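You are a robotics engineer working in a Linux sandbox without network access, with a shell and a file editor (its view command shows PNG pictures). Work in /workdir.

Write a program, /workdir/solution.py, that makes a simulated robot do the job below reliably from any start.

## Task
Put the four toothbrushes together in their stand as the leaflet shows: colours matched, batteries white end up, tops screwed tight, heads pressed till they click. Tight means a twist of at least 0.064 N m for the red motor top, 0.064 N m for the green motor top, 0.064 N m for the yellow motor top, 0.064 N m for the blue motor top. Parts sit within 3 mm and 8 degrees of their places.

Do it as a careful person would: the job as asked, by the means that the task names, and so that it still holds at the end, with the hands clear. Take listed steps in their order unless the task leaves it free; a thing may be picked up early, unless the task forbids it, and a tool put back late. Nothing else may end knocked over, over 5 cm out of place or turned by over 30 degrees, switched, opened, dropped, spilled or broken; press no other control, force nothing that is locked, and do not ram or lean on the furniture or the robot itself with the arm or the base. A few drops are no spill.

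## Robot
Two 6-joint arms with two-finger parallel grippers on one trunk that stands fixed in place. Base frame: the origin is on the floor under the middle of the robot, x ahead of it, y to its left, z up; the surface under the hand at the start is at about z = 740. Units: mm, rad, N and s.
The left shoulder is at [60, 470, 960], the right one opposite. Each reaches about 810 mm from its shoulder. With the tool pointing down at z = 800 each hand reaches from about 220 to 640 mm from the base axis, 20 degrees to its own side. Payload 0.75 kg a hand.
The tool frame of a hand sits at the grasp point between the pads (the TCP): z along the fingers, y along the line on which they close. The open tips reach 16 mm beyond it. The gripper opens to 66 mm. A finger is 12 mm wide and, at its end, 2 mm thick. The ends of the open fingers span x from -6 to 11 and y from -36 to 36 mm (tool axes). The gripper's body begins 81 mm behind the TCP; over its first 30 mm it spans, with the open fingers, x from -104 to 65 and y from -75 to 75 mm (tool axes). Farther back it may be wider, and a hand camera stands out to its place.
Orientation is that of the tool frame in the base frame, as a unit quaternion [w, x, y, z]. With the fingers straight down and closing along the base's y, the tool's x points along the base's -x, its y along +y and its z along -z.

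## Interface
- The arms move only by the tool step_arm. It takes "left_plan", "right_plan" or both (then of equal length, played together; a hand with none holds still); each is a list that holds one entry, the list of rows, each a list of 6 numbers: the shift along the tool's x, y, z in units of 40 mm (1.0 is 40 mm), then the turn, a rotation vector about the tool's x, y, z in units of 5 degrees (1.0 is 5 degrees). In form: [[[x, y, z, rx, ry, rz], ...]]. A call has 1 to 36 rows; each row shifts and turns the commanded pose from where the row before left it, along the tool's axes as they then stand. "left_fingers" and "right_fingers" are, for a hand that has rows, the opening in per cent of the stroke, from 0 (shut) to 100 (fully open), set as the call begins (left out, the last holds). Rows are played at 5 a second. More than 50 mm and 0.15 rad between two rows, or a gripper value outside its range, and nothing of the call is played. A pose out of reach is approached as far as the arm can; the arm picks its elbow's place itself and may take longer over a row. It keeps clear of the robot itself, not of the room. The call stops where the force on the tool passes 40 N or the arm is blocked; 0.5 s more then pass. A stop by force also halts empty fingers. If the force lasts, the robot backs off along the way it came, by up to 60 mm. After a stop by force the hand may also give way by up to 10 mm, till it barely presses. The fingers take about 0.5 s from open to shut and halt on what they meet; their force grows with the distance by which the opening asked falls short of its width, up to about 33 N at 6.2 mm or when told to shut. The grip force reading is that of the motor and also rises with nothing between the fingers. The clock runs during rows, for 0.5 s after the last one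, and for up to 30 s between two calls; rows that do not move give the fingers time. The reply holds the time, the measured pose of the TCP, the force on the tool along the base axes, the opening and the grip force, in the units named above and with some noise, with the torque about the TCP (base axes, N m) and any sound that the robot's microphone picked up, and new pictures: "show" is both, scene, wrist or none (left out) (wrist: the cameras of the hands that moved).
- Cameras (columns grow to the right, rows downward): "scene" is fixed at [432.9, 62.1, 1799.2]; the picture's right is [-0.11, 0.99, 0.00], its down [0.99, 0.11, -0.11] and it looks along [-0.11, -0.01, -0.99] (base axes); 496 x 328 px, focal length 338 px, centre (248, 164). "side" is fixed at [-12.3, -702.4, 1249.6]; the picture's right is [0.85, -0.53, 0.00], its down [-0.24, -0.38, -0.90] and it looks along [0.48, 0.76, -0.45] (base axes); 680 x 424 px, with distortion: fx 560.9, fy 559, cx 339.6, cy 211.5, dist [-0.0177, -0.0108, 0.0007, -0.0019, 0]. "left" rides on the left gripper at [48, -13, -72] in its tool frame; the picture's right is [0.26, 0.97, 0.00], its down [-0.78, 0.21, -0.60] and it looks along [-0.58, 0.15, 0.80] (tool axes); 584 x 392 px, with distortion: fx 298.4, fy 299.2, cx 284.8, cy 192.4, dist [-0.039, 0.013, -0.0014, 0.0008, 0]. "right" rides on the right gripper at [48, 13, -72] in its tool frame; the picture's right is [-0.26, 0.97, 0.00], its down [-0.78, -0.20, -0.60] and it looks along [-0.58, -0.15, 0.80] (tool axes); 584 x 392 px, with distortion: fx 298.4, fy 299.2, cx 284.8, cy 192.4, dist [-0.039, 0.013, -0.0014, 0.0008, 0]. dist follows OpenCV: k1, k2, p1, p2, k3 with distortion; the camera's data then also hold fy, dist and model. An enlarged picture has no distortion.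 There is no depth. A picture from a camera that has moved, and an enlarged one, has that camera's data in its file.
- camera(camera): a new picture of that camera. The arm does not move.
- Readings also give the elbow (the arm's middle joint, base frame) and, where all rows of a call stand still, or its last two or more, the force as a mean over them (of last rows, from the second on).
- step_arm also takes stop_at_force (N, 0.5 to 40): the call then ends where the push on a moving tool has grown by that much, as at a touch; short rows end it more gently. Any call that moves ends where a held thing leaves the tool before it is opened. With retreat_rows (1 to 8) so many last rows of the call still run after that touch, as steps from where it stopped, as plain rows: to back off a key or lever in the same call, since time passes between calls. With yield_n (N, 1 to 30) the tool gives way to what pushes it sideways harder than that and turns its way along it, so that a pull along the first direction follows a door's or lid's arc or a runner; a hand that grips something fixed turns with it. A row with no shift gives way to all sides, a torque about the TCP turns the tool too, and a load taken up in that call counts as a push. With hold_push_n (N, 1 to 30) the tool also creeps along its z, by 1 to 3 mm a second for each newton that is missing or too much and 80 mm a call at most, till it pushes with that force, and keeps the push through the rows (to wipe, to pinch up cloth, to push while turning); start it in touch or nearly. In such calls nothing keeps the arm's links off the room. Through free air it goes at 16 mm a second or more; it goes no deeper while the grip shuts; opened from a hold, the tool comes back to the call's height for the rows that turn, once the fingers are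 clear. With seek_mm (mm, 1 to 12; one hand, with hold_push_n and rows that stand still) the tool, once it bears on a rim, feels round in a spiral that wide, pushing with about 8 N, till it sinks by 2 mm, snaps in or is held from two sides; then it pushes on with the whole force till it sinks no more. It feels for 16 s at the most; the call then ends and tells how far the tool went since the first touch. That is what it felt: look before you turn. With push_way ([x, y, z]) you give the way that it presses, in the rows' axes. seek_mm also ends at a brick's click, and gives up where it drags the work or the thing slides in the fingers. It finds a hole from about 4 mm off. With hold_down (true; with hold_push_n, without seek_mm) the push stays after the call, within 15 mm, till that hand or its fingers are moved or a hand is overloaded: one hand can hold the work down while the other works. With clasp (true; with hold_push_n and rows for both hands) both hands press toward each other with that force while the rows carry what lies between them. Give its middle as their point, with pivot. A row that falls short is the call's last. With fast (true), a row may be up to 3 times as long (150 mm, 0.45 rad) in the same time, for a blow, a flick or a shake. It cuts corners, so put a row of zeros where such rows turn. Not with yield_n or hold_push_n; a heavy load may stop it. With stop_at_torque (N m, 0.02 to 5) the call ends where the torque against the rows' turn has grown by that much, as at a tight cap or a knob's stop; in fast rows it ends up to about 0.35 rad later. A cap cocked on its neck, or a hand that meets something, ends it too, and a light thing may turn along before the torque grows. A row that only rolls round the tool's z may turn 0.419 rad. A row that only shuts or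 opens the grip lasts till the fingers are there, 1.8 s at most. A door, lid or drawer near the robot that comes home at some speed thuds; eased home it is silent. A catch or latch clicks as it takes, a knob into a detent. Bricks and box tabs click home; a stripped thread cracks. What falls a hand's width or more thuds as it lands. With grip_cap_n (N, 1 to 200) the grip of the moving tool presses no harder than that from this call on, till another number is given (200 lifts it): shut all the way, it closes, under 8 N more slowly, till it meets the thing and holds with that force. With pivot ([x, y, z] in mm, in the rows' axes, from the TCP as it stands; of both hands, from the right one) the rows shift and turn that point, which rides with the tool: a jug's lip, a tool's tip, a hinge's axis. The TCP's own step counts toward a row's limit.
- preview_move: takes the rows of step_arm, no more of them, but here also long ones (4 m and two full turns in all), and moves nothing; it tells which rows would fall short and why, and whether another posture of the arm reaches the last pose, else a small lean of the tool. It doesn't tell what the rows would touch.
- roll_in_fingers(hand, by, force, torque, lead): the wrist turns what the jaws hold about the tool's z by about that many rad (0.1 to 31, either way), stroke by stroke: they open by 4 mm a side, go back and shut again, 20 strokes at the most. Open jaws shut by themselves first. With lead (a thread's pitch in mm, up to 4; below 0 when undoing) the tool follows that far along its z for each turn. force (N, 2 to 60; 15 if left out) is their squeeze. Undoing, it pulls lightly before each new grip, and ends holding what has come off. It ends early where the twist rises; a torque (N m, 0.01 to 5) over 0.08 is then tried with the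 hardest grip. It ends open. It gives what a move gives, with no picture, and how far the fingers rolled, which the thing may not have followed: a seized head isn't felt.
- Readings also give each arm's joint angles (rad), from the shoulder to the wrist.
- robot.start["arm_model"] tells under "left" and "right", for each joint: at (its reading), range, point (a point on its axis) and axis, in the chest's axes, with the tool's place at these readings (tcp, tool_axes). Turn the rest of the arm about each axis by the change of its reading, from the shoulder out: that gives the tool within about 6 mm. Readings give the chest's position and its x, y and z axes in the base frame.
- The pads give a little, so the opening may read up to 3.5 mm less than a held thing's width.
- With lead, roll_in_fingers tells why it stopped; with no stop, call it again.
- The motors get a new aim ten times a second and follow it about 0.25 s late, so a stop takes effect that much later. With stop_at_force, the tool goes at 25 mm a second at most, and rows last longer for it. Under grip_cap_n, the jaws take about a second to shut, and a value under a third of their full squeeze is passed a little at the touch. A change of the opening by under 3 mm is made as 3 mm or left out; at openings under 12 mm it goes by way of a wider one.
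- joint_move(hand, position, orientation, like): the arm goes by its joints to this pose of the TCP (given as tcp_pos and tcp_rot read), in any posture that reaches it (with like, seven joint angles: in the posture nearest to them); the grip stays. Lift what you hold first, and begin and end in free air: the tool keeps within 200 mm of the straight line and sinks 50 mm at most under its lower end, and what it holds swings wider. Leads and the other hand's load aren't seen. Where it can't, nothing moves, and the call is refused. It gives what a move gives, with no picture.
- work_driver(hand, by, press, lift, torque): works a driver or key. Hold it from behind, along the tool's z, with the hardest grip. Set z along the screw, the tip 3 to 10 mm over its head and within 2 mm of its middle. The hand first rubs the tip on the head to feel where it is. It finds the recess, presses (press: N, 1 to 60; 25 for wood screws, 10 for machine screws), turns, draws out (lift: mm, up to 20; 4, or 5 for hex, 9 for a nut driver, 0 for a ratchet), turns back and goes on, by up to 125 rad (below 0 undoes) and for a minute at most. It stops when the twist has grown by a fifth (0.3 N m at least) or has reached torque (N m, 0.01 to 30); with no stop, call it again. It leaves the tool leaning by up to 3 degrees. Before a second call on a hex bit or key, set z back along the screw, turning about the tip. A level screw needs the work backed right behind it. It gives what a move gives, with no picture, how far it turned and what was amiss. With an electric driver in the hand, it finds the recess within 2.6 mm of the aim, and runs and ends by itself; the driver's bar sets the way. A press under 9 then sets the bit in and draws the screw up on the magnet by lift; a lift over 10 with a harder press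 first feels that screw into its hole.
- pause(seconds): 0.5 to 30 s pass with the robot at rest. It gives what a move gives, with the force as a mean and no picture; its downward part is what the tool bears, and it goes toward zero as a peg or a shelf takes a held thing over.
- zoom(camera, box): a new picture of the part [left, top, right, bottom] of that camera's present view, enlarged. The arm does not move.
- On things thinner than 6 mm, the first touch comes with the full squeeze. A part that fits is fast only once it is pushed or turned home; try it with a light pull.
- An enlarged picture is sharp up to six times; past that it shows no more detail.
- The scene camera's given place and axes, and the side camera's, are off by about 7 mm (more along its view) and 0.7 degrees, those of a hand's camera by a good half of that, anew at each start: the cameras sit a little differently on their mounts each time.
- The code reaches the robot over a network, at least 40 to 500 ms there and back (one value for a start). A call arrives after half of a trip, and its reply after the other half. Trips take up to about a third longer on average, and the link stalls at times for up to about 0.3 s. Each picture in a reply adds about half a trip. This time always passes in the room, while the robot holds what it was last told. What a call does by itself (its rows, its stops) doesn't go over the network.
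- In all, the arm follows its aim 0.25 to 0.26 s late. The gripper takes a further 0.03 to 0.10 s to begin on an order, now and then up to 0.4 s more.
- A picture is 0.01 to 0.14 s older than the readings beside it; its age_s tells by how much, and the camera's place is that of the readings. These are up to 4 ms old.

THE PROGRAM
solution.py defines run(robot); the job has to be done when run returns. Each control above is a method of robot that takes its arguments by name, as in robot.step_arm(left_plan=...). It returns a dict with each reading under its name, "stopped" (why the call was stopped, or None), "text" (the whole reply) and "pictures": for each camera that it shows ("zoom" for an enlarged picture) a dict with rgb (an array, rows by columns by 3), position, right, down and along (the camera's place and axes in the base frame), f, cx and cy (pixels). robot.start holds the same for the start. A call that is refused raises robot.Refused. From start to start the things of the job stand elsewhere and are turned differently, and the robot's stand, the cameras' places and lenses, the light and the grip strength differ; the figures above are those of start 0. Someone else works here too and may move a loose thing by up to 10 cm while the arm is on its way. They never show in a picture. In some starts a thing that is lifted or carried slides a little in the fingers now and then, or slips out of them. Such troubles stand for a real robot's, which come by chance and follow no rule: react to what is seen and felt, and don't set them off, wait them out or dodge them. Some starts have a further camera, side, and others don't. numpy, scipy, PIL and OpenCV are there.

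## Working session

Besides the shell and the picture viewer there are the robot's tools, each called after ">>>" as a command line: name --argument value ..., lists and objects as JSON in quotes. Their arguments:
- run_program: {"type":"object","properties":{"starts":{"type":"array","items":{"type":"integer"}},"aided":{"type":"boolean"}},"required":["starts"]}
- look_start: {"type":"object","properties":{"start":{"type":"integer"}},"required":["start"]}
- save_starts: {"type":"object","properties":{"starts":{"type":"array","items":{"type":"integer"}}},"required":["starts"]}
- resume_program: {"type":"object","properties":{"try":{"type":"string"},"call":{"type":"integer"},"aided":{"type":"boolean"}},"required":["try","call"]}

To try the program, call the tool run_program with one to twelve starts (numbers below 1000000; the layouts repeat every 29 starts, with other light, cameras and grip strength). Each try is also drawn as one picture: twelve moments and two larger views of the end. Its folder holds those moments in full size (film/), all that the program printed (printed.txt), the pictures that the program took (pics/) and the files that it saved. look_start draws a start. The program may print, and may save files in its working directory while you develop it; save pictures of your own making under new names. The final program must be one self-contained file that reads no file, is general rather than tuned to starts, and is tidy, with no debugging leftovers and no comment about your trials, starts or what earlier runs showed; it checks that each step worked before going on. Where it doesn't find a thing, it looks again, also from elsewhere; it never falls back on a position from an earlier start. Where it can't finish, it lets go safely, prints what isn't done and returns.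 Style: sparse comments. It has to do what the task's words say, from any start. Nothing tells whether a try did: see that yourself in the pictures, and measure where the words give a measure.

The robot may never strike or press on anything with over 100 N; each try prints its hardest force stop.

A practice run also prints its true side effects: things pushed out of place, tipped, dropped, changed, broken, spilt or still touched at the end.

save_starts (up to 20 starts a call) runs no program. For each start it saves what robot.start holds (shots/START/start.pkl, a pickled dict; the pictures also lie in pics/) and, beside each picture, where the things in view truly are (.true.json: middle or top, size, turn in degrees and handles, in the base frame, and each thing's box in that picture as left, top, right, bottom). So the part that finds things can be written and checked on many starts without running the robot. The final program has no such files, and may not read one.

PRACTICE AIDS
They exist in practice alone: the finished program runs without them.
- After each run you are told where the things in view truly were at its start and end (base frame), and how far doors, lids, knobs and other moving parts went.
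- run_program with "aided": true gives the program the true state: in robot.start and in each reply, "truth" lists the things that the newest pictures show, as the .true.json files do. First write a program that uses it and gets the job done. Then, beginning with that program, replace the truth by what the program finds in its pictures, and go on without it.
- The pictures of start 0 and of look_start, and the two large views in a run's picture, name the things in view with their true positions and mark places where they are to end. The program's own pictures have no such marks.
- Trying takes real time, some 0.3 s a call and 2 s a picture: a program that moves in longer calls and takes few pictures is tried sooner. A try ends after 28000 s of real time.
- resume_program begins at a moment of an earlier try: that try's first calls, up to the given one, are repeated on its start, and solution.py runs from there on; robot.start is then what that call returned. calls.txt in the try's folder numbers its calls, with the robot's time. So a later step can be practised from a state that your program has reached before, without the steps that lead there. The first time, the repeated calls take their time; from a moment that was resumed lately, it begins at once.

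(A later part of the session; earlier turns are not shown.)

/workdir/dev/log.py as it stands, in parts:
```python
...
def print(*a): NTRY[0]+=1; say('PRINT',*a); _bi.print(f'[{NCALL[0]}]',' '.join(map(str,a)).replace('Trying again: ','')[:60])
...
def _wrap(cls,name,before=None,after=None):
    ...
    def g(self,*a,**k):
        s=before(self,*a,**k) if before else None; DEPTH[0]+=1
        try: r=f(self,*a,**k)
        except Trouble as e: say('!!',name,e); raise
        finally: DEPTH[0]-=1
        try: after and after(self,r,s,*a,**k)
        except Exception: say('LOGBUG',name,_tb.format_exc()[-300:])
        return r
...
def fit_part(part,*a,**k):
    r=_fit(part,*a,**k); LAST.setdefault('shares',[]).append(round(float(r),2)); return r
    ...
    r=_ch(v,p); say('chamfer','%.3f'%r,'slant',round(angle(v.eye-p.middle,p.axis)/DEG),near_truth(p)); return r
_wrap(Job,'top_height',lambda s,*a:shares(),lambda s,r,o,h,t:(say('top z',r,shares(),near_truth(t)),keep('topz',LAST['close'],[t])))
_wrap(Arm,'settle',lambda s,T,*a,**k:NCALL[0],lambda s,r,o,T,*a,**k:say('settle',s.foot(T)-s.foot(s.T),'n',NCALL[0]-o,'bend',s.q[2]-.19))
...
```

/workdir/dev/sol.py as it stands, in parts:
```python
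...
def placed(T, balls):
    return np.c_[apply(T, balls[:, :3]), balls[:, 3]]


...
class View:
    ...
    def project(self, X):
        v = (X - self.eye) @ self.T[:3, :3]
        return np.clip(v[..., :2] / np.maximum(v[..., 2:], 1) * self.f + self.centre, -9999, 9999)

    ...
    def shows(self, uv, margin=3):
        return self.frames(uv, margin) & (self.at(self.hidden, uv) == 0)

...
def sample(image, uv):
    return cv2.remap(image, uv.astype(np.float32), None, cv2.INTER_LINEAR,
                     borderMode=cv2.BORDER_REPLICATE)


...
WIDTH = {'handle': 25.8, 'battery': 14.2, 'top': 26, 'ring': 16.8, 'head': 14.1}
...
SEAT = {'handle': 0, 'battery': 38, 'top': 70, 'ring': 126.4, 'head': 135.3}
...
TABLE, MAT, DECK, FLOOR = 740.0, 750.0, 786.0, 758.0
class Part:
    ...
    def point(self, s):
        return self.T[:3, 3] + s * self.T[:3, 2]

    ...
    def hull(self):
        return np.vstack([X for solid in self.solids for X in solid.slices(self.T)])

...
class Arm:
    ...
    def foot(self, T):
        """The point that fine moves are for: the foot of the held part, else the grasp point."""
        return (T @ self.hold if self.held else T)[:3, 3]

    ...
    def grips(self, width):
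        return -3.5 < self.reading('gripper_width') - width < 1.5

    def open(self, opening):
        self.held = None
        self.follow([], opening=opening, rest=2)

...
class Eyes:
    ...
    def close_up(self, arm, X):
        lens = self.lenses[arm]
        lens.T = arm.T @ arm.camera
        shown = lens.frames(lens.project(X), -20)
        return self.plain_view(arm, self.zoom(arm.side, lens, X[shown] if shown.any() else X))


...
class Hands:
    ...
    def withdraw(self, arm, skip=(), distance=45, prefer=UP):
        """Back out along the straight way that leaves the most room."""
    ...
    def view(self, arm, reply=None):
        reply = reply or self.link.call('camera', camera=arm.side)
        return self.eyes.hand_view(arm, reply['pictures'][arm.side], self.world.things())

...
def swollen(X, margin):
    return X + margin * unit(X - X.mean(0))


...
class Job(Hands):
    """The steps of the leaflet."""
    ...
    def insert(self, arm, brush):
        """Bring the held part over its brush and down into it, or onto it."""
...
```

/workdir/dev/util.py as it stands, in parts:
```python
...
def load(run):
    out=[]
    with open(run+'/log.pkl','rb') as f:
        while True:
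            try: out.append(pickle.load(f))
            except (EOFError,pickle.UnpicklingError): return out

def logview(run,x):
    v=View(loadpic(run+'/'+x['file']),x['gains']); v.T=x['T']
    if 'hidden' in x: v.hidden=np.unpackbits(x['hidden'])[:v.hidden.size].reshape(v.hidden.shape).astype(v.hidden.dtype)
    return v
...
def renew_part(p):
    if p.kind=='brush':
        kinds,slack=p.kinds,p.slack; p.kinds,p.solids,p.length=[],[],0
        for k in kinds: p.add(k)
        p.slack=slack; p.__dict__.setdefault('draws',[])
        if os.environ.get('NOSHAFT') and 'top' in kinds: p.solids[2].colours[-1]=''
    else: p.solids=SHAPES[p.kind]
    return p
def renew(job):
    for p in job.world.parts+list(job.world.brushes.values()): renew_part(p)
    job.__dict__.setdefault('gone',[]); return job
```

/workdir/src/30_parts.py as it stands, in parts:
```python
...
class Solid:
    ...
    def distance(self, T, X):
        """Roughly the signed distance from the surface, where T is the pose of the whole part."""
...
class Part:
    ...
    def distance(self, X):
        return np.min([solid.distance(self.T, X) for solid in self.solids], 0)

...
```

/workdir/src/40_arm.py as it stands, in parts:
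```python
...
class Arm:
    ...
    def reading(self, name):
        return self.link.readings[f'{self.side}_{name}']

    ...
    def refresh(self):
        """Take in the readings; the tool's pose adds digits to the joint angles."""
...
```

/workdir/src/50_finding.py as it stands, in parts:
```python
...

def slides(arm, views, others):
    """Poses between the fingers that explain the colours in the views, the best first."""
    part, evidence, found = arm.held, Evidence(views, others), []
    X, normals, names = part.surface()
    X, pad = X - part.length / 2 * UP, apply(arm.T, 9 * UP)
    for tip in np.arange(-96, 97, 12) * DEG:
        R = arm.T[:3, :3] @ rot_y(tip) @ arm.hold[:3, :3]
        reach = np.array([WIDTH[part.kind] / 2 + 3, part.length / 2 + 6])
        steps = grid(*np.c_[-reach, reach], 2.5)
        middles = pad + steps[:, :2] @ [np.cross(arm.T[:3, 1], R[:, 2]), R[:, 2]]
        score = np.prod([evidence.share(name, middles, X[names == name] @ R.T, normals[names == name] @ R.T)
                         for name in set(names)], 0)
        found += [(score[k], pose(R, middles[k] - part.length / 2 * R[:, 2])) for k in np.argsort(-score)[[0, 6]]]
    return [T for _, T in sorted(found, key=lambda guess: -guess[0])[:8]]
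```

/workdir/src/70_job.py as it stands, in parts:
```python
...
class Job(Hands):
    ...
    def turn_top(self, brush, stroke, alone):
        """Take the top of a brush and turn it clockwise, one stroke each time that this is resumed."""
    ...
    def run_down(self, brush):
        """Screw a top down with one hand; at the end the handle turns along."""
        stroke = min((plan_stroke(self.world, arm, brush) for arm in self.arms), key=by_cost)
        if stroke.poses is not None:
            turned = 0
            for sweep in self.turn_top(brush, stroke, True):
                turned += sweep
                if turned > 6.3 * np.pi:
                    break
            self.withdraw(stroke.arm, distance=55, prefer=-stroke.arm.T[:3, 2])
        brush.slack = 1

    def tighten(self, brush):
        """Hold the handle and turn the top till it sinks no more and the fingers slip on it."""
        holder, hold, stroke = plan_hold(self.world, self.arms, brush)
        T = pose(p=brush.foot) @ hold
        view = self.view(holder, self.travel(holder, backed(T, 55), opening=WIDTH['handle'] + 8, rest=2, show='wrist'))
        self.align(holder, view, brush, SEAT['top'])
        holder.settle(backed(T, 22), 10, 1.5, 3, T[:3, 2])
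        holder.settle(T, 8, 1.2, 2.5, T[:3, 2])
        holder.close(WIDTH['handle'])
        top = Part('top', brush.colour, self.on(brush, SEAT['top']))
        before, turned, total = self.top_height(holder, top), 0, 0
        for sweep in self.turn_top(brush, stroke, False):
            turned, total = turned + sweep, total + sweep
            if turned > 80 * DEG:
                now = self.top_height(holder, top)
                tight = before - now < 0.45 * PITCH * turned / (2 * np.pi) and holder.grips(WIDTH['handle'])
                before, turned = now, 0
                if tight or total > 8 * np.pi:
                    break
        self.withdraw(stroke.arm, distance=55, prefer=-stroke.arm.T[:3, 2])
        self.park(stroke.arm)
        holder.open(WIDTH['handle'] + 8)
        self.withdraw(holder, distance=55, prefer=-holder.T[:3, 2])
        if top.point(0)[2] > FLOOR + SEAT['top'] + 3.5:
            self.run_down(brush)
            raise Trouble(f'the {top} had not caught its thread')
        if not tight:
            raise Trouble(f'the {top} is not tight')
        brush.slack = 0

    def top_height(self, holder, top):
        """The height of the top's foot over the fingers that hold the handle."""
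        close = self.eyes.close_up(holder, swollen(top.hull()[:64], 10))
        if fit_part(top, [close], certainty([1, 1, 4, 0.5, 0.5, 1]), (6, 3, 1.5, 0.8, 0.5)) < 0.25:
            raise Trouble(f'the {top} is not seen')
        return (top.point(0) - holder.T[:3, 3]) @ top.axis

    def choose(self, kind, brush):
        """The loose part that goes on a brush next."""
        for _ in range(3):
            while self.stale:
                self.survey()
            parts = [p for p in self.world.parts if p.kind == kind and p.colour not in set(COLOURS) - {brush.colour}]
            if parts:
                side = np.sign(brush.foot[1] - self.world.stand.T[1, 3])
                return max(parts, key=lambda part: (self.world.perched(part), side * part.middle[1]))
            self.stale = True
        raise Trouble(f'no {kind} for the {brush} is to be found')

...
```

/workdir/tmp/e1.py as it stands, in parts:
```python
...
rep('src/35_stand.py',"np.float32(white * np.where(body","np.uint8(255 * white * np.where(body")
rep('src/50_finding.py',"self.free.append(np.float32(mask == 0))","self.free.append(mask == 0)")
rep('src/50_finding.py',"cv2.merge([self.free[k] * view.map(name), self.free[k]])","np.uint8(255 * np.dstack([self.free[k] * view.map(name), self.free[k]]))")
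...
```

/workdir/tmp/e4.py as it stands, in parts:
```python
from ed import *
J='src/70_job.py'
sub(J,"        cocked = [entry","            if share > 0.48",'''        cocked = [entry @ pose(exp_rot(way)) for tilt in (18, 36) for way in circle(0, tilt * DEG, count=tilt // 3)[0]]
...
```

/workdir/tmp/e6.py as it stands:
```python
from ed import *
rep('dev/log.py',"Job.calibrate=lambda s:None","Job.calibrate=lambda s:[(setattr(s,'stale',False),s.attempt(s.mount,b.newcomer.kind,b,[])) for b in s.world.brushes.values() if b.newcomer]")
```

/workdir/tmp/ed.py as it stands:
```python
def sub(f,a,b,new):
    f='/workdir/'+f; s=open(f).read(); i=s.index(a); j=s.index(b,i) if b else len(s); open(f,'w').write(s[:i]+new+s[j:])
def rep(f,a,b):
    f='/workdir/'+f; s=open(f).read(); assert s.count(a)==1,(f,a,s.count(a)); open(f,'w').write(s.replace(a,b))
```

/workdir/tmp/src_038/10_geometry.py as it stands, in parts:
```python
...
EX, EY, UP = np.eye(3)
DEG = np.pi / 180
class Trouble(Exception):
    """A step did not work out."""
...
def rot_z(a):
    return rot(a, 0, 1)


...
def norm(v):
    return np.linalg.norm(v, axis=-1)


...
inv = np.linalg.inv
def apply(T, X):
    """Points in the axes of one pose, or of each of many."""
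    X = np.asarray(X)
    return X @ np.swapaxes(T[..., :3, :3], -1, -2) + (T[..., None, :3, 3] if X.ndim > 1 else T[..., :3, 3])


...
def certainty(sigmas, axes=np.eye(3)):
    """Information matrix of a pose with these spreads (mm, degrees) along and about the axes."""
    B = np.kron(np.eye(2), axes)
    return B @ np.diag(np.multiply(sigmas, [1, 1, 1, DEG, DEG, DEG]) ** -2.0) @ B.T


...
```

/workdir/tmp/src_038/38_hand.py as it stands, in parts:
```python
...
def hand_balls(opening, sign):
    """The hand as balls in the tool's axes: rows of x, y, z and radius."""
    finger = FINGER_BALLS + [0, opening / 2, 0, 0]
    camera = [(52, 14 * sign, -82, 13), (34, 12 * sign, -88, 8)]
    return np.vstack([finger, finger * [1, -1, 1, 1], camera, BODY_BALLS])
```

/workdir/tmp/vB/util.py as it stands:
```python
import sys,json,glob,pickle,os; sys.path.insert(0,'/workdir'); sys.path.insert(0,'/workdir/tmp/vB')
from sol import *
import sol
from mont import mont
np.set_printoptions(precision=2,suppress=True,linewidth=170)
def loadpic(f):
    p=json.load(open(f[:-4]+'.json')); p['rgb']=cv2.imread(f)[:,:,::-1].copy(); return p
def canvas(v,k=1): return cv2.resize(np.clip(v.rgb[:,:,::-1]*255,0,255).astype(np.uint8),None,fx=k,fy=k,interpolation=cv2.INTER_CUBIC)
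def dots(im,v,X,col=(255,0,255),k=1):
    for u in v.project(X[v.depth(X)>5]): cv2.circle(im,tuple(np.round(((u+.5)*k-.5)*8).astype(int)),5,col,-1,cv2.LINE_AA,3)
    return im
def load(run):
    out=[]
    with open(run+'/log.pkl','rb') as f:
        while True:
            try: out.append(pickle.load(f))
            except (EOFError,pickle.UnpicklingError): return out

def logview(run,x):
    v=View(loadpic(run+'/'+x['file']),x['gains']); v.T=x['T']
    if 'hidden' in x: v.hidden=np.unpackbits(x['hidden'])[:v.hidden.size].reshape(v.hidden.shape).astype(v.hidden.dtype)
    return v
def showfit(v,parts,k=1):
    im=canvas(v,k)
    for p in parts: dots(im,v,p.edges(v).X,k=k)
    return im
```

View /workdir/tmp/m.png

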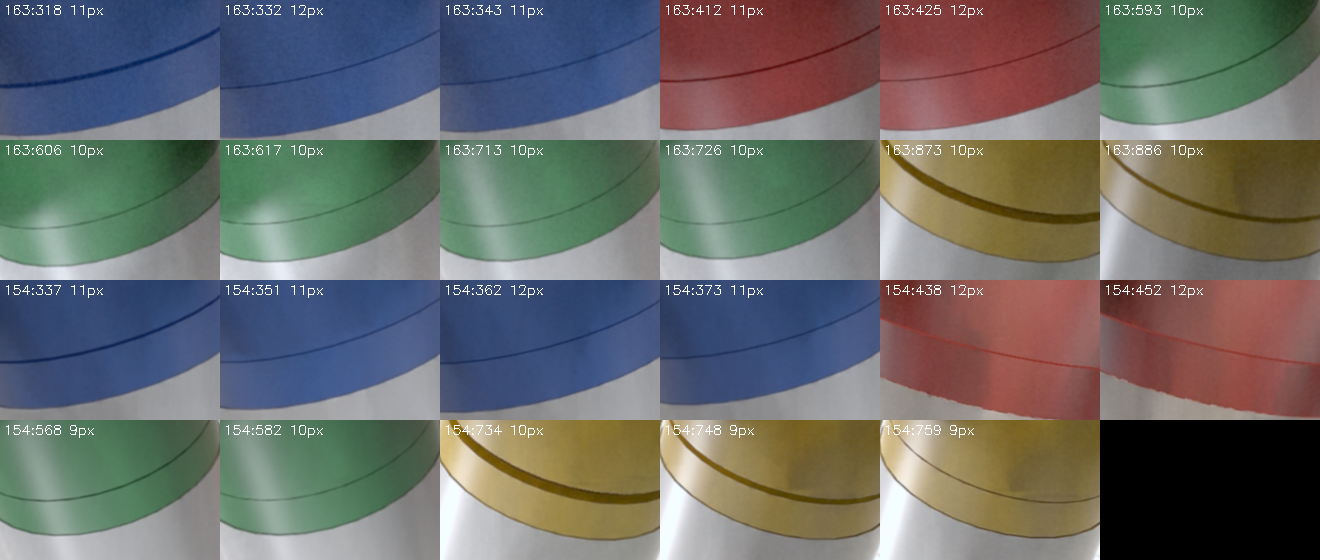

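```bash
cd /workdir && export OMP_NUM_THREADS=1 OPENBLAS_NUM_THREADS=1 && sed -n 1,28p src/10_geometry.py && cat > tmp/seam2.py <<'EOF'
import sys; sys.path.insert(0,'/workdir/dev')
from util import *
from scipy.ndimage import gaussian_filter1d
def seam(view, top, dbg=None):
    """The width of the gap between a top and its handle, from the outermost edges round the top's foot."""
    facing = apply(inv(top.T), view.eye)
    angles = np.arctan2(facing[1], facing[0]) + np.linspace(-45, 45, 120) * DEG
    heights = np.arange(-7, 2, 0.04)
    X = apply(top.T, 12.9 * rot_z(angles)[:, None, :, 0] + np.outer(heights, UP))
    uv = view.project(X)
    tone = np.log(sample(view.rgb, uv) + 0.03).reshape(10, 12, -1, 3).mean(1)
    shown = view.shows(uv).reshape(10, 12, -1).all(1)
    slope = norm(np.gradient(gaussian_filter1d(tone, 1.2, axis=1), 0.04, axis=1)) * shown
    widths = []
    for row, seen in zip(slope, shown):
        if seen[heights > -2].all():
            level = max(0.45 * row.max(), 5 * np.median(row[seen]))
            peak = (row > level) & (row >= np.roll(row, 1)) & (row >= np.roll(row, -1))
            widths.append(np.ptp(heights[peak]) if peak.any() else 0)
    if dbg is not None: dbg.append((slope,widths))
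    return np.median(widths) if len(widths) > 2 else np.nan
if __name__=='__main__':
  for run in sorted(sum((glob.glob(f'/workdir/runs/{a}*') for a in sys.argv[1:]),[])):
    out=[]; last=None
    for x in load(run):
        if x['kind']=='fit' and x['tag']=='topz':
            v=logview(run,x); p=renew_part(x['parts'][0]); d=[]; g=seam(v,p,d)
            if p.colour!=last: out.append('| '+p.colour[0]); last=p.colour
            out.append(f'{g:.2f}'+('' if len(d[0][1])==10 else f'/{len(d[0][1])}'))
    if out: print(run[-3:],*out)
EOF
python3 tmp/seam2.py 041_ 038_
```

```text
"""Assemble four toothbrushes in their stand with two soft arms and their cameras.

The stand serves as the calibration target for arms and cameras. Parts are found by colour and
measured by fitting their outlines. Lengths are in mm; poses are 4x4 matrices in the base frame.
"""
import re
from collections import namedtuple
from copy import copy
from functools import partial
from itertools import product

import cv2
import numpy as np
from scipy.ndimage import distance_transform_edt
from scipy.linalg import block_diag
from scipy.spatial.transform import Rotation

cv2.setNumThreads(1)
EX, EY, UP = np.eye(3)
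DEG = np.pi / 180


class Trouble(Exception):
    """A step did not work out."""


# ---------------------------------------------------------------- geometry

140 | b 0.20 0.18 | r 0.24 0.20 | g 0.20 0.20 | y 0.20 0.20
143 | b 0.20 0.16 | r 0.24 0.22 | g 0.20 0.20 | y 0.22 0.20
146 | b 0.20 0.24 | y 1.16 0.64 0.24 | g 0.24 0.24 0.24 | r 0.24 0.22
147 | b 0.20 0.16 | r 0.20 0.16 | g 0.20 0.18 | y 0.20 0.20
149 | b 0.20 0.20 | r 0.22 0.18 0.20 | g 0.20 0.20 | y 0.24 0.20 0.20
150 | b 0.20 0.20 | r 0.16 0.16 | g 0.20 0.20 | y 0.18 0.20 0.18
152 | b 0.20 0.20 0.18 | r 0.24 0.20 | g 0.20 0.20 | y 0.16 0.16 0.20
153 | b 0.20 0.20 | r 0.24 0.16 | g 0.24 0.24 | y 0.42 0.24
154 | b 0.24 0.20 0.20 0.20 | r 0.16 0.16 | g 0.24 0.24 | y 1.12 0.60 0.20
155 | b 0.20 0.20 | r 0.28 0.30 | g 0.20 0.20 | y 0.20 0.22
156 | b 0.20 0.20 | r 0.24 0.22 | g 0.20 0.20 | y 0.20 0.20
157 | b 0.20 0.24 0.20 | r 0.20 0.20 | g 0.18 0.20 | y 0.24 0.24 0.24
158 | b 0.24 0.20 0.20 | r 0.24 0.24 | g 0.16 0.18 | y 0.20 0.20
159 | b 0.20 0.20 | r 0.24 0.24 | g 0.22 0.24 | y 0.20 0.20
160 | b 0.24 0.18 | r 0.24 0.20 0.22 | g 0.22 0.20 0.20 | y 0.20 0.22
161 | b 0.18 0.20 | r 0.36 0.24 0.26 | g 0.24 0.24 | y 0.24 0.24
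162 | b 0.20 0.20 | r 0.20 0.20 0.22 | g 0.40 0.24 | y 0.26 0.24
163 | b 0.34 0.20 0.20 | r 0.20 0.16 | g 0.24 0.20 0.20 0.24 0.24 | y 1.00 0.48
```

```bash
cd /workdir && export OMP_NUM_THREADS=1 OPENBLAS_NUM_THREADS=1 && cat > tmp/e7.py <<'EOF'
from ed import *
J='src/70_job.py'
sub(J,"        before, turned, total = self.top_height","        self.withdraw(stroke.arm, distance=55, prefer=-stroke.arm.T[:3, 2])\n        self.park",'''        gaps, turned = [self.seam(holder, top)], 0
        for sweep in self.turn_top(brush, stroke, False):
            turned += sweep
            if turned > 110 * DEG:
                gaps, turned = gaps + [self.seam(holder, top)], 0
                if gaps[-2] - gaps[-1] < 0.1:
                    break
        tight = gaps[-1] < 0.5 and holder.grips(WIDTH['handle'])
''')
sub(J,"        if top.point(0)[2] > FLOOR + SEAT['top'] + 3.5:","    def choose",'''        if not tight:
            self.run_down(brush)
            raise Trouble(f'the {top} is not tight')
        brush.slack = 0

    def seam(self, holder, top):
        """The gap between a top and its handle, as the hand that holds the handle sees it."""
        close = self.eyes.close_up(holder, swollen(top.hull()[:64], 10))
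        seen = fit_part(top, [close], certainty([1, 1, 4, 0.5, 0.5, 1]), (6, 3, 1.5, 0.8, 0.5)) > 0.25
        widths = seam_widths(close, top)
        if not seen or len(widths) < 3:
            raise Trouble(f'the foot of the {top} is not seen')
        return np.median(widths)

''')
rep(J,'"""Hold the handle and turn the top till it sinks no more and the fingers slip on it."""','"""Hold the handle and turn the top till the seam is shut and the fingers only slip on it."""')
rep('src/50_finding.py',"def slides(arm, views, others):",'''def seam_widths(view, top):
    """How far apart the outermost edges round the foot of a top lie, along some strips of its front."""
    x, y, _ = apply(inv(top.T), view.eye)
    out, heights = rot_z(np.arctan2(y, x) + np.linspace(-45, 45, 120) * DEG)[..., 0], np.arange(-7, 2, 0.04)
    uv = view.project(apply(top.T, 12.9 * out[:, None] + np.outer(heights, UP)))
    tone = np.log(np.maximum(sample(view.rgb, uv), 0) + 0.03).reshape(10, 12, -1, 3).mean(1)
    shown = view.shows(uv).reshape(10, 12, -1).all(1)
    widths = []
    for slope, seen in zip(norm(gaussian_filter1d(tone, 1.4, axis=1, order=1)) * shown, shown):
        if seen[heights > -2].all():
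            edges = find_peaks(slope, max(0.45 * slope.max(), 5 * np.median(slope[seen])))[0]
            widths.append(np.ptp(heights[edges]) if len(edges) else 0)
    return widths


def slides(arm, views, others):''')
rep('src/10_geometry.py',"from scipy.ndimage import distance_transform_edt\nfrom scipy.linalg import block_diag\n","from scipy.linalg import block_diag\nfrom scipy.ndimage import distance_transform_edt, gaussian_filter1d\n")
rep('src/50_finding.py',"""            edges = find_peaks(slope, max(0.45 * slope.max(), 5 * np.median(slope[seen])))[0]
            widths.append(np.ptp(heights[edges]) if len(edges) else 0)""","""            level = max(0.45 * slope.max(), 5 * np.median(slope[seen]))
            edges = (slope > level) & (slope >= np.roll(slope, 1)) & (slope >= np.roll(slope, -1))
            widths.append(np.ptp(heights[edges]) if edges.any() else 0)""")
rep('dev/log.py',"_wrap(Job,'top_height'","_wrap(Job,'seam'")
rep('tmp/seam2.py',"g=seam(v,p,d)","d=[(0,seam_widths(v,p))]; g=np.median(d[0][1])")
EOF
cd tmp && python3 e7.py && cd .. && grep -n "PITCH" src/*.py; python3 build.py && python3 tmp/seam2.py 041_start15[3-5] 041_start163 035_ ; cat > dev/yaws.py <<'EOF'
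import sys,glob,re
for d in sorted(sum((glob.glob(f'/workdir/runs/{a}_start*') for a in sys.argv[1:]),[])):
    out=[]; kind=None
    for l in open(d+'/log.txt'):
        if '===' in l:
            kind=l.split('===')[1].split()[1]
            if kind=='head': out.append('| '+l.split('head')[1][1])
        if kind!='head': continue
        if ' plan head' in l: side=l.split('plan head')[1][1]; give=l.split('give')[1].split()[0]
        if ' closed ' in l: out.append(side+give)
        if 'glimpse' in l: out.append('G%s'%re.findall(r'\[(.*?)\]',l)[2].split()[2])
        if ' press ' in l: out.append('p%.0f'%float(re.findall(r'\[(.*?)\]',l)[1].split()[2]))
        if ' bear ' in l: out.append('b' if '2.50' in l else 's')
    print(d[-3:],*out)
EOF
python3 dev/yaws.py 041
```

```text
src/30_parts.py:101:PITCH = 2.0
128 | b 0.20 0.20 | r 0.24 0.20
129 | b 0.20 0.16 | r 0.20 0.18 | g 0.24 0.24 | y 0.20 0.20
130 | b 0.20 0.20 | r 0.24 0.24 | g 0.24 0.24 | y 0.20 0.20
132 | b 0.20 0.16 0.16
133 | b 0.20 0.20 | r 0.20 0.20 | g 0.24 0.24 0.24 | y 0.20 0.20
134 | b 0.16 0.16 | r 0.20 0.18 | g 0.30 0.20 | y 0.60 0.20 0.20
135 | b 0.20 0.20 | r 0.22 0.20 0.20 | g 0.16 0.18 0.16 | y 0.20 0.20
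136 | b 0.20 0.24 0.20 | r 0.28 0.22 | g 0.20 0.20 | y 0.30 0.20 0.20
137 | b 0.20 0.20 | r 0.20 0.20 | g 0.24 0.24 | y 0.24 0.22
138 | b 0.20 0.20 0.20 | r 0.20 0.20 | g 0.24 0.24 0.24 | y 0.24 0.20
139 | b 0.20 0.16 | r 0.18 0.20 | g 0.36 0.20 0.20 | y 0.28 0.20
153 | b 0.20 0.20 | r 0.24 0.18 | g 0.24 0.24 | y 0.42 0.24
154 | b 0.24 0.20 0.20 0.20 | r 0.18 0.20 | g 0.24 0.24 | y 1.12 0.60 0.20
155 | b 0.20 0.20 | r 0.28 0.30 | g 0.20 0.20 | y 0.20 0.22
163 | b 0.34 0.20 0.20 | r 0.20 0.20 | g 0.24 0.20 0.24 0.24 0.24 | y 1.00 0.48
152 | b r20 b p-8 G-1.9 | r l0 b p-11 G-0.1 | g l-10 b p-10 G-0.7 | y r30 b p-6 G-1.4
153 | b r20 b p-10 G-1.4 | r l10 b p-10 G-1.3 | g l20 b b b p-9 G0.6 | y r30 b p-8 G0.2
154 | b r10 b p-10 G-2.2 | r l10 b p-10 G-0.4 | g l20 b p-10 G-0.9 | y r20 b p-9 G0.6
155 | b r0 b p-10 G0.4 | r l0 b p-10 G-0.5 | g l0 b p-11 G3.3 | y r10 b b p-8 G0.2
156 | b r20 b p-10 G-1. | r l0 b p-10 G0.2 | g l10 b p-10 G-1.6 | y r30 b p-13 G-0.2
157 | b r10 b p-11 G-0.2 | r l10 b p-10 G-0.9 | g l10 b p-9 G-0.7 | y r20 b p-10 G0.3
158 | b r20 b p-10 G-1. | r l0 b p-19 G-0.8 | g l10 b p-18 G-1.2 | y r30 b b p-10 G-0.3
159 | b r10 b p-10 G-0.8 | r l10 b p-10 G-0.6 | g l10 b p-10 G-0.4 | y r20 b p-10 G1.5
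160 | b r10 b p-10 G-1.2 | r l10 b p-10 G0.9 | g l20 b p-9 G-2.7 | y r20 b b p-8 G1.1
161 | b r20 b p-10 G-1.6 | r l10 b p-9 G0.1 | g l20 b p-10 G-0.5 | y r30 b p-11 G-0.2
162 | b r10 b p-9 G-1.2 | r l10 b p-10 G0.5 | g l20 b p-7 G-0.2 | y r20 b p-10 G0.7
163 | b r20 b p-10 G-1.1 | r l10 b p-10 G-0.1 | g l20 b p-10 G-1. | y r20 b p-9 G-0.
```

```bash
cd /workdir && export OMP_NUM_THREADS=1 OPENBLAS_NUM_THREADS=1 && sed -i '/^PITCH = 2.0$/d' src/30_parts.py && python3 build.py && cat src/38_hand.py && sed -n '/    def refresh/,/    def solve_all/p;/    def press/,$p' src/40_arm.py | head -70; cat > tmp/near.py <<'EOF'
import sys; sys.path.insert(0,'/workdir/dev')
from util import *
for S in sys.argv[1:]:
    run=glob.glob(f'/workdir/runs/{S}*')[-1]; L=load(run)
    s=max(int(f.split('_')[-1][:-4]) for f in glob.glob(run+'/state_*.pkl'))
    job=Job.__new__(Job); job.__dict__.update(pickle.load(open(f'{run}/state_{s}.pkl','rb'))); renew(job); g=job.world.brushes['green']; out=[]
    for x in L:
        if x['kind']=='call' and x['n']>s-3 and x['name']=='step_arm':
            job.link.readings=x['r']
            for a in job.arms:
                if a.side+'_plan' in x['kw']:
                    a.refresh(); B=placed(a.T,hand_balls(a.reading('gripper_width'),a.sign)); d=g.distance(B[:,:3])-B[:,3]; k=d.argmin()
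                    if d[k]<22: out.append(f"{x['n']}{a.side[0]}:{d[k]:.0f}"+(str(apply(inv(a.T),B[k,:3]).round().astype(int)) if d[k]<9 else ''))
    print(run[-3:],*out)
EOF
python3 tmp/near.py 041_start155 041_start157 041_start159 041_start161 041_start163 041_start152 041_start153 041_start158
```

```text
# ---------------------------------------------------------------- the hand's shape

# rows of z, half width, thickness, and how far the inner face stands back
FINGER = np.array([(16.5, 6.2, 2.2, 0), (-32, 22, 21, 8), (-48, 28, 24, 9), (-74, 23, 24, 12)])


def finger_corners(opening, side):
    return np.array([[1 + way * x, side * (opening / 2 + y), z] for z, half, thick, back in FINGER
                     for x, y in ((half - 0.85 * back, back), (half - 0.3 * back, thick)) for way in (-1, 1)])


def finger_balls():
    balls, z = [], 15.3
    while z > -70:
        half, thick = (np.interp(-z, -FINGER[:, 0], FINGER[:, k]) for k in (1, 2))
        r = 0.55 * thick
        balls += [(1 + x, 0.57 * thick, z, r) for x in np.linspace(-1, 1, 3) * (half - 0.85 * r)]
        z -= 1.2 * r + 1.5
    return np.array(balls)


FINGER_BALLS = finger_balls()
BODY_BALLS = np.array([(x, y, -85, 17) for x in (-13, 13) for y in np.linspace(-61, 61, 9)]
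                      + [(x, y, z, 19) for x, z in ((-93, -109), (-71, -120)) for y in (-9, 9)]
                      + [(-40, 0, -120, 16)] + [(0, 0, z, 31) for z in range(-110, -201, -18)])


def hand_balls(opening, sign):
    """The hand as balls in the tool's axes: rows of x, y, z and radius."""
    finger = FINGER_BALLS + [0, opening / 2, 0, 0]
    camera = [(52, 14 * sign, -82, 13), (34, 12 * sign, -88, 8)]
    return np.vstack([finger, finger * [1, -1, 1, 1], camera, BODY_BALLS])
    def refresh(self):
        """Take in the readings; the tool's pose adds digits to the joint angles."""
        q, T = np.array(self.reading('joint angles'))[JOINTS], self.read_pose()
        model = self.chain(q)[0]
        scale = np.array([10] * 3 + [1600] * 3)
        J = self.jacobian(q, model[:3, 3] + self.base) * scale[:, None]
        self.read = q + np.linalg.solve(J.T @ J + np.eye(6) * 1e7,
                                        J.T @ (twist(model, T, model[:3, 3]) * scale))
        self.q = self.read + self.error(self.read)
        self.T = self.tool(self.q)
        if self.held:
            self.held.T = self.T @ self.hold

    def balls(self, opening=0):
        """The hand and what it holds, in the tool's axes."""
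        hand = hand_balls(max(self.reading('gripper_width'), opening), self.sign)
        return np.vstack([hand, self.held.balls(self.hold)]) if self.held else hand

    def bulk(self, *poses):
        """The forearm and the hand as balls, as they stand and at more poses."""
        balls = []
        for T in (self.T, *poses):
            elbow, wrist = self.chain(self.solve_all(T)[0])[1][2:4] + self.base
            balls += [np.c_[np.linspace(elbow, wrist, 8), np.full(8, 42)], placed(T, self.balls())]
        return np.vstack(balls)

    def aim(self, target, distance, R, down=-0.25):
        """The pose with these axes from which the camera sees the target ahead of the fingers."""
        C = self.camera
        return pose(R, target - R @ (distance * C[:3, :3] @ unit([0, down, 1]) + C[:3, 3]))

    def correct(self, shift):
        """Take the hand to lie this far from where it was thought to be, until it travels on."""
        self.nudge = self.nudge + shift
        self.refresh()

    def camera_at(self, read):
        """The camera's true pose at these motor angles and its change with the calibration."""
        q = read + self.error(read)
        T = self.tool(q) @ self.camera
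        J = self.jacobian(q, T[:3, 3])
        return T, np.hstack([np.eye(6, 3), J, J * self.weight(read), np.kron(np.eye(2), T[:3, :3])])

    def learn(self, read, T, H, g):
        """Add a sighting of the stand and fit the calibration to all of them."""
        slack = H @ np.linalg.inv(H + SLACK)
        self.sightings.append((read, T, H - slack @ H, g - slack @ g))
        self.nudge = np.zeros(3)
        for _ in range(4 if len(self.sightings) < 10 else 1):
            A, b = np.diag(SPREAD ** -2.0), -self.fix / SPREAD ** 2
            for read, T, H, g in self.sightings:
                model, J = self.camera_at(read)
                off = twist(T, model, T[:3, 3])
                trust = 1 if len(self.sightings) < 10 else 1 / (1 + off @ H @ off / 60)
                A, b = A + trust * J.T @ H @ J, b + trust * J.T @ (g - H @ off)
            self.spread = np.linalg.inv(A)
            self.fix = self.fix + self.spread @ b
        self.refresh()

    def lag(self, q, sense):
        """How far friction leaves the motors from their command as they turn up (1) or down (-1)."""
        load = self.weight(q)[1]
        return np.where(sense > 0, [-2.3, -1.3 * load, -5.5, -2, 0.5, -3],
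                        [2.3, 3.7 * load, 2.5, 2, 4, 3]) * 1e-3 - sense * self.wider

    def follow(self, path, opening=None, rest=0, free=True, **options):
        """Go through true joint angles, one to a row, with commands that take up the friction."""
        at, before, commands = self.read, self.sense, [self.command]
        for q in path:
            want = q - self.error(q)
155 740l:4[  1 -13  15] 741l:3[  1 -13  15] 781r:22
157 959l:4[  1 -14  15] 960l:2[  6 -14  15] 987r:20
159 787l:1[ -4 -13  15] 788l:0[  6 -13  15] 818r:20
161 947l:3[-12 -24 -35] 948l:2[  6 -14  15]
163 1093l:3[-12 -24 -35] 1094l:2[  6 -13  15]
152 751l:5[  1 -15   8] 752l:4[ -4 -14  15]
153 957l:4[-12 -24 -35] 958l:6[  6 -13  15]
158 809l:2[  1 -13  15] 810l:1[  7 -14  12]
```

```bash
cd /workdir && wc -l src/*.py && ls runs | tail -15 && ls tmp/resume.txt 2>&1
```

```text
   124 src/10_geometry.py
   185 src/20_vision.py
   254 src/30_parts.py
   133 src/35_stand.py
    34 src/38_hand.py
   335 src/40_arm.py
    83 src/45_eyes.py
   261 src/50_finding.py
   251 src/55_plans.py
   348 src/60_handling.py
   342 src/70_job.py
  2350 total
038_start151
039_start142
040_start142
041_start152
041_start153
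041_start154
041_start155
041_start156
041_start157
041_start158
041_start159
041_start160
041_start161
041_start162
041_start163
ls: cannot access 'tmp/resume.txt': No such file or directory
```

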